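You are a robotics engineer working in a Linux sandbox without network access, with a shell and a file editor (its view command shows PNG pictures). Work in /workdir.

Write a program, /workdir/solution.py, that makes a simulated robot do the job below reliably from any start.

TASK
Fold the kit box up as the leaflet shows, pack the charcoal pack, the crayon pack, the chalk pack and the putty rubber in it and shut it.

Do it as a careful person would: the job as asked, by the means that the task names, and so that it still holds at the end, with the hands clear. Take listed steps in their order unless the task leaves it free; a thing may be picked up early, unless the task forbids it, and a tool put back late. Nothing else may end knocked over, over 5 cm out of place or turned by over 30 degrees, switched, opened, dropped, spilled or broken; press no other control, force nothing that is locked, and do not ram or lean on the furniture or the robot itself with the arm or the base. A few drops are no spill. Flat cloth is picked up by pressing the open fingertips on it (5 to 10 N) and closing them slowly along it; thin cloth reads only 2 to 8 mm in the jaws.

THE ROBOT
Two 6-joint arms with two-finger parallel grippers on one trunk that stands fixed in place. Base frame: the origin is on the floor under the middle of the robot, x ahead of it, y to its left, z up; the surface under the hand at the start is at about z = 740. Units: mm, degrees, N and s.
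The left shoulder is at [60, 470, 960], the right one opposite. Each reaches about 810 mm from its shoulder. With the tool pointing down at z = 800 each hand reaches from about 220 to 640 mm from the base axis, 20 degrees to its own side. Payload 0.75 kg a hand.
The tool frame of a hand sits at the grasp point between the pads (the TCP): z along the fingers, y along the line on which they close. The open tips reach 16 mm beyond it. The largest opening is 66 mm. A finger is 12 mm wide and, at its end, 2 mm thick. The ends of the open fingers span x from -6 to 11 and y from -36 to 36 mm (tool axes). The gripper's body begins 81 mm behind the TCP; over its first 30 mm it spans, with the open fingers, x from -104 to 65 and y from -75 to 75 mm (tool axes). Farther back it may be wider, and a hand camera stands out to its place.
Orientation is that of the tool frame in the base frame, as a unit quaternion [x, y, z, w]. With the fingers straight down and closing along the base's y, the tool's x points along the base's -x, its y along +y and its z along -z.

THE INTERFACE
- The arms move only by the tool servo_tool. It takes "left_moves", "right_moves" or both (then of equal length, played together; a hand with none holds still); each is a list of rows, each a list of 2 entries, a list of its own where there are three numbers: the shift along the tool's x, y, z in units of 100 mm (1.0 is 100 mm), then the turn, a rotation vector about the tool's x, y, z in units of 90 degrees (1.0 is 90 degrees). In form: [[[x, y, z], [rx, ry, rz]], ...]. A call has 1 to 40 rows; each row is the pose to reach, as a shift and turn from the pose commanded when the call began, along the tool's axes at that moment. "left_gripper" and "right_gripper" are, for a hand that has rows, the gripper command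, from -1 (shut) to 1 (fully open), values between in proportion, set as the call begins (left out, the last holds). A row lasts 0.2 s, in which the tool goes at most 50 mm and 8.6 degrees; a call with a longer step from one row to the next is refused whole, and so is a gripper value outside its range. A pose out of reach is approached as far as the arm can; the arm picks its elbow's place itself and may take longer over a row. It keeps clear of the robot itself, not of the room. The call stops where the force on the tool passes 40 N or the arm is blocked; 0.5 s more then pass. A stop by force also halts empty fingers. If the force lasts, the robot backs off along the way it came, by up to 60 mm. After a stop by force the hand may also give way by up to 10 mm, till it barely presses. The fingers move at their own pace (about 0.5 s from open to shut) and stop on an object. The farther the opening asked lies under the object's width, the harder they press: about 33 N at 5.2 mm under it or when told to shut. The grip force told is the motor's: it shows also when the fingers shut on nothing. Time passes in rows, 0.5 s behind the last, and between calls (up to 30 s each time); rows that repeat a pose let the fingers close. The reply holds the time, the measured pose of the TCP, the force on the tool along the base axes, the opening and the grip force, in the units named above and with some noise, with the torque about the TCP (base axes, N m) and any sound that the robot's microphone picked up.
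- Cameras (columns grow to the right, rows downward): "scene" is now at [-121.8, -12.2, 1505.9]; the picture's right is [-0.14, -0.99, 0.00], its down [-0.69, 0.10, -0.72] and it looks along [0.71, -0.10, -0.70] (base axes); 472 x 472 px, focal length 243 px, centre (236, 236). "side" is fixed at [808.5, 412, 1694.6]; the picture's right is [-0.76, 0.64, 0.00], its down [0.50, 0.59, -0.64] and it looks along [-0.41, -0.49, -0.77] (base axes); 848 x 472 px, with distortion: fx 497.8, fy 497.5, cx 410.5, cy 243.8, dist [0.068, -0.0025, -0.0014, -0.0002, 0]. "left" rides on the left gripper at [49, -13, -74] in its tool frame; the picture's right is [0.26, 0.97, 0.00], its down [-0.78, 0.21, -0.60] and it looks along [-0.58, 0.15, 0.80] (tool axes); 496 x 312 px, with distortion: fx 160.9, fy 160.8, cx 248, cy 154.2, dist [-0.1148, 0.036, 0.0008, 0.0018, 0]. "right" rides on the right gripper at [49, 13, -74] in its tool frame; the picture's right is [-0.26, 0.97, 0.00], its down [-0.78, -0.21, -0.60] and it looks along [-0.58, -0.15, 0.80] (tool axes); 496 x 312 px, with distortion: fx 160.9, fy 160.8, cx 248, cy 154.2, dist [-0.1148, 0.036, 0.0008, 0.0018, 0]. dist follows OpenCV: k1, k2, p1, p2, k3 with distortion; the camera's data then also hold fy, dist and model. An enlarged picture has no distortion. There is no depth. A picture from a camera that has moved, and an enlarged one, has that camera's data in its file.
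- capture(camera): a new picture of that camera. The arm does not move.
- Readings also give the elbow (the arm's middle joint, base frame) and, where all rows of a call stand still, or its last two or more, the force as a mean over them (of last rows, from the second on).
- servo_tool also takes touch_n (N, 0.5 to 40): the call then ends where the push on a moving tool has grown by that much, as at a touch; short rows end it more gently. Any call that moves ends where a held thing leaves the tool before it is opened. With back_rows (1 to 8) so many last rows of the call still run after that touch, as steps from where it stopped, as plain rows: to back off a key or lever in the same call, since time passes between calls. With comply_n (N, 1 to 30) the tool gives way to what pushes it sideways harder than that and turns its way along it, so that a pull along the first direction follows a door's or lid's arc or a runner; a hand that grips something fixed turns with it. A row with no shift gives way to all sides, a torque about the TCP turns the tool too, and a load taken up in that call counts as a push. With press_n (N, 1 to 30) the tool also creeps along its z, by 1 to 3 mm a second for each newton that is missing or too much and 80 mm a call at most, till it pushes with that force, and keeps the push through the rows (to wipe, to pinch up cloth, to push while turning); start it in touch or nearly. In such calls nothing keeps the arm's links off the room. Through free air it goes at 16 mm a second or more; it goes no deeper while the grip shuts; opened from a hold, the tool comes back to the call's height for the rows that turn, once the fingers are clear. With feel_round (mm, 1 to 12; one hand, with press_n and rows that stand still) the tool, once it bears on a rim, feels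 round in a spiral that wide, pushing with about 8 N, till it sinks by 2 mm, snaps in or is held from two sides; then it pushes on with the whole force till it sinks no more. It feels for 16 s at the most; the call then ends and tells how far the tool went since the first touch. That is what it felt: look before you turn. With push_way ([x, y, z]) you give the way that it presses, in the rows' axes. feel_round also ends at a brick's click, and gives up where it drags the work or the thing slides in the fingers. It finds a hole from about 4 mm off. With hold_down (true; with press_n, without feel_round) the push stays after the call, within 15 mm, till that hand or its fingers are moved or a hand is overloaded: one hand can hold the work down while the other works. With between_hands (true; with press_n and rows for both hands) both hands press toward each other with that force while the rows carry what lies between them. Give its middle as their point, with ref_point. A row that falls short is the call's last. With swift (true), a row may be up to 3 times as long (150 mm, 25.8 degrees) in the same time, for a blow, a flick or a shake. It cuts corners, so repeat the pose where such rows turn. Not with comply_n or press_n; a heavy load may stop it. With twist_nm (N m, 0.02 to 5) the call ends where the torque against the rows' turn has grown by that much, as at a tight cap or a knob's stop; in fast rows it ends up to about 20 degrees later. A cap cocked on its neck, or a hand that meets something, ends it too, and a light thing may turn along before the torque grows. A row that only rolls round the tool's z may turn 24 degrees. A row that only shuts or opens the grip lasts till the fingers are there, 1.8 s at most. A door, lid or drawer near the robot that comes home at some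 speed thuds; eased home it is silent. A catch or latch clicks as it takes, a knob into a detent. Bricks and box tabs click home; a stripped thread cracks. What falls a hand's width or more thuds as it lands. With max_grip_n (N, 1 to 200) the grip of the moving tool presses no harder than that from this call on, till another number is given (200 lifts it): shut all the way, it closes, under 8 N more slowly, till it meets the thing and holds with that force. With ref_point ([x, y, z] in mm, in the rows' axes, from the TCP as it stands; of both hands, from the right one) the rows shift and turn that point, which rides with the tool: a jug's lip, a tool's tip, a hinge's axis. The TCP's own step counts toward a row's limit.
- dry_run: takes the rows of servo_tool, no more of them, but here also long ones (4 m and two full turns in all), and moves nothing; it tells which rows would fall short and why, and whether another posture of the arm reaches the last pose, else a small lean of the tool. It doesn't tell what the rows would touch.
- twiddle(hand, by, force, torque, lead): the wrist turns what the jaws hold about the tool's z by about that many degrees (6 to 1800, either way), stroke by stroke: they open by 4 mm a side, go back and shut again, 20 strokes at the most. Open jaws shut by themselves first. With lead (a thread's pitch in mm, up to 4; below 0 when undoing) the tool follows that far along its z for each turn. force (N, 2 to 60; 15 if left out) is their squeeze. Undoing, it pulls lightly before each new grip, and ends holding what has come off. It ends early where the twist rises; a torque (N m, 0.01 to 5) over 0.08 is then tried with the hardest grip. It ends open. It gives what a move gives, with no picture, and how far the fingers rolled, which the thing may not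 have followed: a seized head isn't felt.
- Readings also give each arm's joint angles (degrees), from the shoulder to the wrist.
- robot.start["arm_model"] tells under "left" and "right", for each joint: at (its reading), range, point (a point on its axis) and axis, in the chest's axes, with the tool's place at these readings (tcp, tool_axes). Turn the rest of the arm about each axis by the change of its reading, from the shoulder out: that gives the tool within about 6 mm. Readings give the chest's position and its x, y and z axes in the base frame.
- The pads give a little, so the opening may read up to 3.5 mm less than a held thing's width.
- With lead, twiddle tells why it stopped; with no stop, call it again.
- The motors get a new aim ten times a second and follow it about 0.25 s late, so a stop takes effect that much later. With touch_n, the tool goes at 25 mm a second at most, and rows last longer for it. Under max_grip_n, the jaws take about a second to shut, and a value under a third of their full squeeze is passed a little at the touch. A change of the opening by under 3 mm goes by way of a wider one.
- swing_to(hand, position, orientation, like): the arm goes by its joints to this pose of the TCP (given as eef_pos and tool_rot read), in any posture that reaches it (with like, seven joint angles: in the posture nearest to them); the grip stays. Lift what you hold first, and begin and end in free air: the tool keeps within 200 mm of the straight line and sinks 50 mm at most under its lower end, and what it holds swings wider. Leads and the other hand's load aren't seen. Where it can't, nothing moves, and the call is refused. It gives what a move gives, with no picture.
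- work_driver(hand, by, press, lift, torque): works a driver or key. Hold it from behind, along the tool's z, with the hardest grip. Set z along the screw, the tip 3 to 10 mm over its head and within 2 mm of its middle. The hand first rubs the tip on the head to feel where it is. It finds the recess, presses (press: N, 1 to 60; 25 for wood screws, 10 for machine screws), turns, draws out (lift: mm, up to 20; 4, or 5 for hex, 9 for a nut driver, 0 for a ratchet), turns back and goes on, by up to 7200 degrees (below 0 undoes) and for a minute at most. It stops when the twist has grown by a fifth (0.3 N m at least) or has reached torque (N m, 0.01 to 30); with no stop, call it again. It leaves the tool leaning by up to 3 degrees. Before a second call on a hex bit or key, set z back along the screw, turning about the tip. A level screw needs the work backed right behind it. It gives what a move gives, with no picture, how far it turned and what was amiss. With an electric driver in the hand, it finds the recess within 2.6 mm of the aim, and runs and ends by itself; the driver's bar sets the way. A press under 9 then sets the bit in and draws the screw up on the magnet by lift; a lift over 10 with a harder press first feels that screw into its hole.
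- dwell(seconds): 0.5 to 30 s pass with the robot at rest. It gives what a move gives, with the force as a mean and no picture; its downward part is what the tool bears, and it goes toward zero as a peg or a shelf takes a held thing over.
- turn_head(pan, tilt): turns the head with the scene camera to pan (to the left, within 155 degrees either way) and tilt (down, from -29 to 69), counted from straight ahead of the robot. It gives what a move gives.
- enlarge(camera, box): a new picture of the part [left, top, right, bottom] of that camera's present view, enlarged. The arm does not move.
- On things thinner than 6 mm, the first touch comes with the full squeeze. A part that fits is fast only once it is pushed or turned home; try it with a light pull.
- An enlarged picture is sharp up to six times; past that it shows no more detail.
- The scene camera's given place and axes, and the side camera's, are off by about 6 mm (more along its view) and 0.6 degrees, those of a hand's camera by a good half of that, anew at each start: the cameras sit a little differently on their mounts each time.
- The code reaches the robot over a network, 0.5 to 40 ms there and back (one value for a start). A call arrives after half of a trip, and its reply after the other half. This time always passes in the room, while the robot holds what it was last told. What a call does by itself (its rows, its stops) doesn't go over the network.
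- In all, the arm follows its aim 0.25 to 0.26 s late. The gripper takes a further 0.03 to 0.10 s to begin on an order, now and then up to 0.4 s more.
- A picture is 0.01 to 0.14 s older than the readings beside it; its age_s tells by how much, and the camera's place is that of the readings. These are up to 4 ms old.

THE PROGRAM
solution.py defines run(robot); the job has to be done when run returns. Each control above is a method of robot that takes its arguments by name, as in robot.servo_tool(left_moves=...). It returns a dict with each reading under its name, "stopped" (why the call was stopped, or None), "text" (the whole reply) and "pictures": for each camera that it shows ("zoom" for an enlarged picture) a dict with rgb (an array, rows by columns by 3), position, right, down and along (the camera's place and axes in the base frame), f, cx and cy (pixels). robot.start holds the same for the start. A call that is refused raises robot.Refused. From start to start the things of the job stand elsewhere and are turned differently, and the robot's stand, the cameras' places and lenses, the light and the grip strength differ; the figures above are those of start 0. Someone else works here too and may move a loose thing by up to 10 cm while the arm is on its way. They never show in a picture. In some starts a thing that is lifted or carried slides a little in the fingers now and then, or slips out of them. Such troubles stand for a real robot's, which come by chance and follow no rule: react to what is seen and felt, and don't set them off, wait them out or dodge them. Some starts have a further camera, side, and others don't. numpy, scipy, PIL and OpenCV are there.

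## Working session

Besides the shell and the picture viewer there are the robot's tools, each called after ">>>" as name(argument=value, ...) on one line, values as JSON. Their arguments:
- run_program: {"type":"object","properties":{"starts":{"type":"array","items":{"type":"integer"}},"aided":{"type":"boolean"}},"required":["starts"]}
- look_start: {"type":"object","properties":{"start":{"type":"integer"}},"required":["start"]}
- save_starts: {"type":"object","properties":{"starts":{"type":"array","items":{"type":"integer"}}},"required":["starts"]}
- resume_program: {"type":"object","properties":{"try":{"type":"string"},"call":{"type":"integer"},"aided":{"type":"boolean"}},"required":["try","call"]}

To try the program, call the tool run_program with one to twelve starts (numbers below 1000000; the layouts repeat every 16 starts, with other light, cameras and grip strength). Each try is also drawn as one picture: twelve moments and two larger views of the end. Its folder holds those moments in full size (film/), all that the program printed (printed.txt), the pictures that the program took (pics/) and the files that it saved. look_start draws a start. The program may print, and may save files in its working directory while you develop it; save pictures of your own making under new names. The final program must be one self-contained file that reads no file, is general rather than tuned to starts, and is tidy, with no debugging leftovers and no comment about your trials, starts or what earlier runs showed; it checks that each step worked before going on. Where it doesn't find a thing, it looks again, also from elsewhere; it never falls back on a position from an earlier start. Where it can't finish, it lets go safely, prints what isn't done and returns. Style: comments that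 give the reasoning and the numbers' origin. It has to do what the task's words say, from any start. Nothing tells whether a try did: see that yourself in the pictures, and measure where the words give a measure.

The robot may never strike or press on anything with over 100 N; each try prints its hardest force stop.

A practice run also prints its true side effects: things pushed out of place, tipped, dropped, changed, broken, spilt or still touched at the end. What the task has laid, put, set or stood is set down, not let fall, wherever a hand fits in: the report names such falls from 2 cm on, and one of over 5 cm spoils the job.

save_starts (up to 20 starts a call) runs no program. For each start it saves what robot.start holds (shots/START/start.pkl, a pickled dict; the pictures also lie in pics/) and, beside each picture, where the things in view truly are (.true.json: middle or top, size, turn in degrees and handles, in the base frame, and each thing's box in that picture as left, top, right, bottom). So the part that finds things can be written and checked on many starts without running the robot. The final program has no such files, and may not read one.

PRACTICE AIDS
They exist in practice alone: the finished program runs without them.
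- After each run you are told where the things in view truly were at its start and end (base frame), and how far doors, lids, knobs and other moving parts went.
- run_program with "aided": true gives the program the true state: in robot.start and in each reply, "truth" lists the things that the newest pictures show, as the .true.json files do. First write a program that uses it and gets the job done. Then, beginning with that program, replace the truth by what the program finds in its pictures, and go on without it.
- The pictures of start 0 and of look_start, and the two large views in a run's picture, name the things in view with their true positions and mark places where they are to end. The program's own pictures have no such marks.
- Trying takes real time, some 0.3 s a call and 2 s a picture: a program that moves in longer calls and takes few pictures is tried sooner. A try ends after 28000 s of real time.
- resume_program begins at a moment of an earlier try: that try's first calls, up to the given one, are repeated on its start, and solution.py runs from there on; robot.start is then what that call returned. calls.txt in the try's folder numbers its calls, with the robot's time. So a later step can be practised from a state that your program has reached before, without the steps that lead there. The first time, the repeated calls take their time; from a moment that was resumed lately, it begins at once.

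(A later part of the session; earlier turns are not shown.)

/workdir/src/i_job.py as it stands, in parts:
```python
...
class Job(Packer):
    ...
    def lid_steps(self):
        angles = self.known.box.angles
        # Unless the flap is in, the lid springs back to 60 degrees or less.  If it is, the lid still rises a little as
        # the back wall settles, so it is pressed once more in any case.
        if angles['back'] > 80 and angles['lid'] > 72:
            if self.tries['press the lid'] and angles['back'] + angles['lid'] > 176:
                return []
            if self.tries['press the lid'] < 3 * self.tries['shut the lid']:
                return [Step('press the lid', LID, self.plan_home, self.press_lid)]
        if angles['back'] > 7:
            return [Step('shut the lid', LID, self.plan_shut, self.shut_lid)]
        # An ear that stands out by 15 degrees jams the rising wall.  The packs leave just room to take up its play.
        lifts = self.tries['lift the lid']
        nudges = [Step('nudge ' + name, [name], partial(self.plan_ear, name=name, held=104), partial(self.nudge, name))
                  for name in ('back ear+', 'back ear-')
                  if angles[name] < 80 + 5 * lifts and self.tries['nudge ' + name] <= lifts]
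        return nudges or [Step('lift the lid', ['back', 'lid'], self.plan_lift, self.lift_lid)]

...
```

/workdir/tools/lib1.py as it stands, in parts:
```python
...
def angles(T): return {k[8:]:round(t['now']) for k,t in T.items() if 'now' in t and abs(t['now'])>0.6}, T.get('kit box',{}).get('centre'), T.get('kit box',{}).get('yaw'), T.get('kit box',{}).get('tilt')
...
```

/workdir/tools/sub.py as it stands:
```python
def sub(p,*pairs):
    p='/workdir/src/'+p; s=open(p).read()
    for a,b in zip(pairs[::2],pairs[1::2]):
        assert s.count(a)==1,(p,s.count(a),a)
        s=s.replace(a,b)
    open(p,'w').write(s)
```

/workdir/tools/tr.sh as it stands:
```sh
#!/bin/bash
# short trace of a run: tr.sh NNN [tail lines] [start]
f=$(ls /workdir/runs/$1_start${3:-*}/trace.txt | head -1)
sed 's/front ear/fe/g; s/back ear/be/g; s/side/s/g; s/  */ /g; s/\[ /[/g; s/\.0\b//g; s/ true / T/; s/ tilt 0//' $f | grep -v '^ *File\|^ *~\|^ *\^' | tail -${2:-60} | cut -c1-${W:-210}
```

```bash
cd /workdir; python - <<'E'
exec(open('/workdir/tools/sub.py').read())
sub('i_job.py','''        # the back wall settles, so it is pressed once more in any case.
        if angles['back'] > 80 and angles['lid'] > 72:
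            if self.tries['press the lid'] and angles['back'] + angles['lid'] > 176:
                return []
            if self.tries['press the lid'] < 3 * self.tries['shut the lid']:
''','''        # the back wall settles, so it is pressed once more in any case.  A shut lid shows little outline of its own and
        # may measure up to 6 degrees short of level, so each press that it has had counts for 2.
        presses = self.tries['press the lid']
        if angles['back'] > 80 and angles['lid'] > 72:
            if presses and angles['back'] + angles['lid'] + 2 * min(presses, 3) > 178:
                return []
            if presses < 3 * self.tries['shut the lid']:
''')
E
for s in 461 462 464 473; do W=170 tools/tr.sh 080 2000 $s | tail -22 | grep -v confirm; done
```

```text
 char u-68..68 v-71..-31 True cray u-34..64 v-20..34 True chal u-73..13 v45..91 True putt u23..63 v45..91 True
== 808 t=1625 real=1706 lift the lid
[817] r pinched: e [1. 1. -3.] F [5. 3. 3.] w 2.4 g 17 lid=-0
[820] r lifted: e [0. 1. -1.] F [6. 10. 0.] w 2.4 g 17 lid=8 wing+=101
[832] look [409. 31.] -180 err [2.2 -3.1] 0 | s+ 91/90 | back 11/13 | lid -1/-3
== 832 t=1671 real=1760 shut the lid
[842] r swung: e [1. -1. 1.] F [6. 7. 4.] w 0.2 g 26 back=90 lid=59 flap=88
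[846] l taken: e [1. 0. -0.] F [-3. 3. 5.] w 63.9 g 0 back=90 lid=62 flap=88
[850] r stop: e [1. 1. 0.] F [7. 6. 2.] w 44.9 g 0 back=90 lid=63 flap=88
[853] l bent: e [-0. -1. -0.] F [8. -10. 1.] w 42.1 g 0 back=88 lid=65 flap=104
[855] l tucked: e [-1. -0. -1.] F [-3. 1. 4.] w 42.2 g 1 back=90 lid=80 flap=108
[858] l opened: e [2. 1. -3.] F [-11. 9. -2.] w 64.2 g 0 back=90 lid=81 flap=96
[860] l home: e [2. -2. -6.] F [1. -1. 4.] w 64.3 g 1 back=90 lid=92 flap=89
[872] look [409. 31.] -180 err [2. -3.7] 0.2 | be+ 84/90 | be- 86/90 | back 89/87 | lid 88/89
== 872 t=1745 real=1859 press the lid
[877] l pressed: e [2. -3. -7.] F [-0. -0. 4.] w 30 g 1 lid=92 flap=89
[887] look [409. 31.] -180 err [1.7 -3.6] 0.2 | be+ 84/? | be- 86/90
The box is packed and shut.
== 889 t=1785 real=1894 end
 char u-64..71 v-66..-30 True cray u-33..67 v-22..33 True chal u-73..14 v47..92 True putt u23..67 v44..93 True
== 726 t=1466 real=1512 lift the lid
[735] r pinched: e [0. -2. -0.] F [2. 2. 3.] w 2.1 g 17 lid=0
[738] r lifted: e [0. 1. -0.] F [5. 9. -1.] w 2.1 g 17 lid=8 wing+=100 tilt 1
[750] look [410. 34.] -181 err [2.3 0.8] -0.2 | be+ 93/87 | back 11/12 | lid -3/-3
== 750 t=1512 real=1565 shut the lid
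[760] r swung: e [-1. -2. -1.] F [7. 8. 3.] w 0.2 g 26 back=90 lid=61 flap=79
[764] l taken: e [-1. 1. 0.] F [-1. 2. 4.] w 64.4 g 0 back=90 lid=64 flap=82
[768] r stop: e [2. 0. 0.] F [7. 6. 4.] w 45 g 0 back=90 lid=65 flap=82
[771] l bent: e [-1. -0. -0.] F [8. -8. 1.] w 40.6 g 2 back=90 lid=64 flap=112
[773] l tucked: e [-2. -0. -0.] F [1. -1. 4.] w 40.2 g 2 back=90 lid=80 flap=114
[776] l opened: e [0. 1. 1.] F [-8. 9. -3.] w 63.7 g 1 back=90 lid=80 flap=96
[778] l home: e [0. -0. -3.] F [-1. 1. 4.] w 63.7 g 0 back=90 lid=90 flap=90
[790] look [410. 40.] -181 err [2.9 0.7] 0.1 | be+ 93/90 | be- 88/90 | back 87/88 | lid 91/90 | flap 81/89
== 790 t=1592 real=1656 press the lid
[795] l pressed: e [-1. -1. -5.] F [-1. 2. 3.] w 29.8 g 0 lid=93 flap=87
[805] look [409. 40.] -181 err [2.3 1.4] 0.4 | be+ 93/90 | lid 91/93 | flap 81/87
The box is packed and shut.
== 807 t=1629 real=1693 end
 char u-66..69 v-65..-29 True cray u-31..67 v-17..37 True chal u-68..18 v51..95 True putt u25..65 v50..96 True
== 766 t=1503 real=1600 lift the lid
[775] r pinched: e [0. 0. -2.] F [6. 2. 2.] w 2.4 g 13 lid=-0
[778] r lifted: e [-0. 0. 0.] F [5. 10. -2.] w 2.4 g 13 lid=9 wing+=95 tilt 1
[790] look [406. 30.] -180 err [7. 0.6] -0.2 | back 11/12 | lid -2/-3
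== 790 t=1547 real=1650 shut the lid
[800] r swung: e [-0. 0. -1.] F [5. 7. 4.] w 0 g 15 back=90 lid=59 flap=78
[804] l taken: e [-1. 0. 1.] F [-1. 2. 5.] w 63.9 g 0 back=90 lid=62 flap=84
[808] r stop: e [-1. 2. -1.] F [8. 6. 3.] w 45.5 g 0 back=90 lid=63 flap=84
[811] l bent: e [-1. -0. 1.] F [8. -8. 1.] w 40.9 g 2 back=88 lid=66 flap=107
[813] l tucked: e [-2. -1. -0.] F [-2. 1. 3.] w 41.1 g 2 back=90 lid=81 flap=106
[816] l opened: e [-0. -0. 1.] F [-8. 9. -2.] w 64.5 g 1 back=90 lid=80 flap=96
[818] l home: e [1. -2. -3.] F [-0. 1. 4.] w 64.5 g 1 back=90 lid=91 flap=89
[830] look [406. 31.] -180 err [6.5 0.5] 0 | be+ 86/90 | be- 85/90 | back 91/90 | lid 86/91 | flap 80/89
== 830 t=1622 real=1747 press the lid
[835] l pressed: e [-1. -3. -6.] F [2. -2. 3.] w 30.6 g 0 lid=92 flap=89
[845] look [406. 30.] -180 err [7.1 0.4] -0 | be+ 86/90 | be- 86/90 | lid 88/92 | flap 80/88
The box is packed and shut.
== 847 t=1664 real=1786 end
 char u-68..67 v-65..-27 True cray u-31..68 v-20..33 True chal u-70..17 v47..93 True putt u22..65 v50..99 True
== 806 t=1600 real=1652 lift the lid
[815] r pinched: e [1. 0. -1.] F [-0. 1. 3.] w 2.2 g 15 lid=0
[818] r lifted: e [-0. 0. 1.] F [6. 8. -0.] w 2.2 g 15 lid=9 wing+=101 tilt 1
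[830] look [404. 34.] 182 err [1.5 4.7] -0.1 | back 11/12 | lid -2/-3
== 830 t=1644 real=1703 shut the lid
[840] r swung: e [0. -2. 2.] F [7. 6. 4.] w 0 g 22 back=90 lid=59 flap=77
[844] l taken: e [-0. 1. 2.] F [-1. 2. 5.] w 63.8 g 0 back=90 lid=63 flap=81
[848] r stop: e [-1. 1. 1.] F [7. 5. 3.] w 44.5 g 0 back=90 lid=63 flap=81
[851] l bent: e [-0. -2. 0.] F [8. -10. 1.] w 42.1 g 0 back=90 lid=64 flap=104
[853] l tucked: e [-2. -0. -0.] F [-1. 2. 4.] w 42.4 g 1 back=90 lid=80 flap=107
[856] l opened: e [-1. 1. 0.] F [-8. 10. -2.] w 64 g 0 back=90 lid=80 flap=95
[858] l home: e [0. -0. -3.] F [-1. 2. 4.] w 64 g 0 back=90 lid=91 flap=90
[870] look [403. 36.] 182 err [1.2 5.4] -0 | be+ 86/90 | be- 85/90 | back 91/90 | lid 88/91
== 870 t=1717 real=1797 press the lid
[875] l pressed: e [1. -2. -7.] F [-1. 2. 2.] w 29.7 g 0 lid=92 flap=89
[885] look [403. 36.] 182 err [1.3 4.9] -0 | be+ 86/90 | be- 85/90 | lid 88/92 | flap 79/89
The box is packed and shut.
== 887 t=1758 real=1836 end
```

```bash
cd /workdir; for s in 461 462 463 464 465 466 467 468 473 474 475 476; do echo "--- $s"; grep -n -B3 -A1 -E "^(STOP|REFUSED|[a-z][a-z +-]*: )" runs/080_start$s/trace.txt | grep -v "^--" | grep -v confirm | cut -c1-190; done | head -150
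```

```text
--- 461
--- 462
--- 463
142-== 662 t=1406 real=1476 fold flap, crack wing+
144-TEXT 669 ["left hand out of reach, approached as far as the arm can: row 11 (row 11: the arm would meet the robot's body; short by 3.0 mm and 0.0 degrees)"]
145:fold flap: a pose was not reached
146-[669] withdraw
180-[806] measure putt [ 574. -403.] err [2.4 4.3] 1 z 749.0 tilt 0
181-[808] measure putt [ 574. -404.] err [2.1 3.3] 1 z 749.0 tilt 0
182-[811] r gripped putty rubber: e [ 1. -0. -4.] F [7. 2. 3.] w 0.0 g 3
183:pack the putty rubber: the pack is not in the right hand
184-[811] withdraw
--- 464
40-== 148 t=329 real=419 crack side-
42-[158] l tilted: e [ 2. -4. -3.] F [-15.   7.  19.] w 50.2 g 12 side-=29
43:STOP 159 stopped in row 6 (left hand): the held thing left the tool; the commanded pose is now the measured one ['take:2627', 'take:2407', 'crack:1476', 'move:901', 'move_together:917']
44-[173] look [411.  59.] -177 err [6.6 0.1] 0.6 | side- 8/9
143-== 660 t=1307 real=1390 pack the charcoal pack
144-drag to [404.  25.] -180
146:STOP 666 stopped in row 11 (left hand): the force on the tool passed its limit at 40 N (the readings are from after the stop); the commanded pose is now the measured one ['take:2418', 'r
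147:between steps: stopped in row 11 (left hand): the force on the tool passed its limit at 40 N (the readings are from after the stop); the commanded pose is now the measured one
148-[666] withdraw
--- 465
38-== 119 t=236 real=298 crack side-, crack side+
40-[129] l tilted: e [ 3. -3. -3.] F [-13.   9.  20.] w 50.1 g 13 side-=29
41:STOP 130 stopped in row 6 (left hand): the held thing left the tool; the commanded pose is now the measured one ['take:2627', 'take:2407', 'crack:1476', 'move:901', 'move_together:917']
42-[144] look [387.  61.] 184 err [ 4.  -6.3] -0.3 | side- 10/10
58-[230] look [466.  54.] 179 err [ 4.2 -6.7] -0.6 | side+ 12/14
59-== 230 t=478 real=539 fold side+
61:STOP 237 stopped in row 20 (left hand): the force on the tool passed its limit at 40 N (the readings are from after the stop); the commanded pose is now the measured one ['take:2407', 'fo
62:fold side+: stopped in row 20 (left hand): the force on the tool passed its limit at 40 N (the readings are from after the stop); the commanded pose is now the measured one
63-[237] withdraw
--- 466
99-[444] l top by 3: e [-3. -5.  4.] F [ 10. -14.  22.] w 26.1 g 0 front=91.2 top=85.1 inner=13.8 front ear+=108 front ear-=108 side+=91 side-=91
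100-[446] l top by 5: e [-3. -5.  4.] F [  5. -10.  25.] w 26.4 g 0 front=91.1 top=86.3 inner=13.8 front ear+=108 front ear-=107 side+=92 side-=92
101-[448] l slid: e [ 2. -1. -1.] F [ 8. -5.  6.] w 46.5 g 1 front=90.5 top=98.3 inner=19.4
102:STOP 449 stopped in row 5 (left hand): the held thing left the tool; the commanded pose is now the measured one ['roll:2262', 'roll_front:1754', 'follow:1729', 'held_move:1325', 'move_to
103-[451] l rolled: e [ 3. -2.  1.] F [12. -4.  8.] w 40.8 g 2 front=90.2 top=98.3 inner=59.3
113-[491] look [420.  61.] 183 err [5.8 1.4] -0.2 | side- 94/91 | front ear+ 84/? | front ear- 85/90 | back ear+ 89/86 | top 91/91 | inner 93/88
114-== 491 t=987 real=1034 crack wing-, crack flap, crack wing+
116:STOP 500 stopped in row 19 (right hand): the force on the tool passed its limit at 40 N (the readings are from after the stop); the commanded pose is now the measured one ['take:2627', '
117:crack wing-: stopped in row 19 (right hand): the force on the tool passed its limit at 40 N (the readings are from after the stop); the commanded pose is now the measured one
118-[500] withdraw
124-== 541 t=1079 real=1124 crack flap, crack wing+
126-[551] r tilted: e [-1. -1. -5.] F [ 3.  8. 14.] w 30.7 g 0 flap=9
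127:STOP 553 stopped in row 2 (right hand): the force on the tool passed its limit at 40 N (the readings are from after the stop); the commanded pose is now the measured one ['take:2627', 't
128:crack flap: stopped in row 2 (right hand): the force on the tool passed its limit at 40 N (the readings are from after the stop); the commanded pose is now the measured one
129-[553] withdraw
138-[616] look [424.  75.] 181 err [5.9 1.8] 0.2 | back ear+ 89/86 | wing+ 7/9
139-== 616 t=1201 real=1248 fold wing+
141:STOP 623 stopped in row 22 (left hand): the force on the tool passed its limit at 40 N (the readings are from after the stop); the commanded pose is now the measured one ['take:2407', 'f
142:fold wing+: stopped in row 22 (left hand): the force on the tool passed its limit at 40 N (the readings are from after the stop); the commanded pose is now the measured one
143-[623] withdraw
144-[643] look [443.  77.] 179 err [5.8 0.8] -0.1 | back ear+ 89/86 | wing+ 38/38
145-== 643 t=1249 real=1302 fold wing+
147:STOP 650 stopped in row 18 (left hand): the force on the tool passed its limit at 40 N (the readings are from after the stop); the commanded pose is now the measured one ['take:2407', 'f
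148:fold wing+: stopped in row 18 (left hand): the force on the tool passed its limit at 40 N (the readings are from after the stop); the commanded pose is now the measured one
149-[650] withdraw
159-== 711 t=1380 real=1464 pack the charcoal pack
160-[713] measure char [262. 472.] err [1.8 0.3] 1 z 749.0 tilt 0
161-[716] l gripped charcoal pack: e [ 2.  1. -1.] F [0. 0. 4.] w 0.1 g 0
162:pack the charcoal pack: the pack is not in the left hand
163-[716] withdraw
--- 467
116-[516] look [422. -48.] 2 err [-0.8  3.1] 0.2 | back ear- 90/86 | flap 5/6
117-== 516 t=1060 real=1126 crack flap, crack wing-
119:STOP 525 stopped in row 13 (left hand): the force on the tool passed its limit at 40 N (the readings are from after the stop); the commanded pose is now the measured one ['take:2627', 't
120:crack flap: stopped in row 13 (left hand): the force on the tool passed its limit at 40 N (the readings are from after the stop); the commanded pose is now the measured one
121-[525] withdraw
127-== 567 t=1148 real=1213 crack wing-
129-[578] l tilted: e [ 1.  0. -5.] F [-6.  2. 11.] w 31.7 g 0 wing-=6
130:STOP 580 stopped in row 2 (left hand): the force on the tool passed its limit at 40 N (the readings are from after the stop); the commanded pose is now the measured one ['take:2627', 'ta
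131:crack wing-: stopped in row 2 (left hand): the force on the tool passed its limit at 40 N (the readings are from after the stop); the commanded pose is now the measured one
132-[580] withdraw
--- 468
157-== 745 t=1549 real=1662 pack the crayon pack
158-[748] measure cray [648. 369.] err [-2.1  4.1] 0 z 748.0 tilt 0
159-[751] l gripped crayon pack: e [-1. -3. -1.] F [ 1. -1.  5.] w 0.1 g 3
160:pack the crayon pack: the pack is not in the left hand
161-[751] withdraw
--- 473
128-== 559 t=1150 real=1180 crack flap, crack wing+
130-[570] r tilted: e [-1. -1. -4.] F [ 3.  6. 16.] w 31.2 g 0 flap=4
131:STOP 572 stopped in row 1 (right hand): the force on the tool passed its limit at 40 N (the readings are from after the stop); the commanded pose is now the measured one ['take:2627', 't
132:crack flap: stopped in row 1 (right hand): the force on the tool passed its limit at 40 N (the readings are from after the stop); the commanded pose is now the measured one
133-[572] withdraw
177-[762] measure putt [362. -41.] err [1.4 5.8] -2 z 752.0 tilt 0
178-== 762 t=1528 real=1586 pack the chalk pack
179-[764] measure chal [ 517. -607.] err [4.  1.2] -1 z 750.0 tilt 0
180:pack the chalk pack: the right hand has met something
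181-[766] withdraw
--- 474
148-== 659 t=1320 real=1438 crack wing+
150-[669] r tilted: e [-2. -0. -5.] F [10.  2. 14.] w 31.9 g 0 wing+=8
151:STOP 671 stopped in row 2 (right hand): the force on the tool passed its limit at 40 N (the readings are from after the stop); the commanded pose is now the measured one ['take:2627', 't
152:crack wing+: stopped in row 2 (right hand): the force on the tool passed its limit at 40 N (the readings are from after the stop); the commanded pose is now the measured one
153-[671] withdraw
--- 475
--- 476
117-[520] look [414.  35.] -178 err [ 6.5 -1.4] -0.7 | top 88/90 | inner 90/89
118-== 520 t=1057 real=1079 crack wing-, crack flap, crack wing+
120:STOP 529 stopped in row 17 (right hand): the force on the tool passed its limit at 40 N (the readings are from after the stop); the commanded pose is now the measured one ['take:2627', '
121:crack wing-: stopped in row 17 (right hand): the force on the tool passed its limit at 40 N (the readings are from after the stop); the commanded pose is now the measured one
122-[529] withdraw
```

```bash
cd /workdir; cat tools/build.sh; tools/build.sh; python -m py_compile solution.py && wc solution.py; awk 'length>120' solution.py | wc -l; grep -n -i -E "trace|mark\(|pickle|open\(|truth|debug|trial[s ]|earlier|start [0-9]|todo" solution.py | head -30; python -m pyflakes solution.py 2>&1 | head
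```

```text
#!/bin/bash
# with arguments: development build; without: the clean program
cd /workdir; F="src/a_geom.py src/b_card.py src/c_see.py src/c2_find.py src/d_move.py src/d2_look.py $(ls src/[e-z]_*.py)"
if [ $# -gt 0 ]; then cat $F "$@" > solution.py; else cat $F | grep -v 'self\.trace(\|self\.mark(' > solution.py; fi
python -m py_compile solution.py
  2463  17128 134053 solution.py
0
588:            off = (trial - self.state)[CREASE_AT:] / np.maximum(spread[CREASE_AT:], 2)
593:            trial = state.copy()
670:        trial = Box(*box.origin[:2], yaw, box.angles)
751:        trials = [Pack(pack.name, pack.origin + pack.axes @ [a, b, 0], pack.yaw + c) for a, b, c in offsets]
752:        score = np.array([votes[shape(trial)].sum() for trial in trials])
python3.13: No module named pyflakes
```

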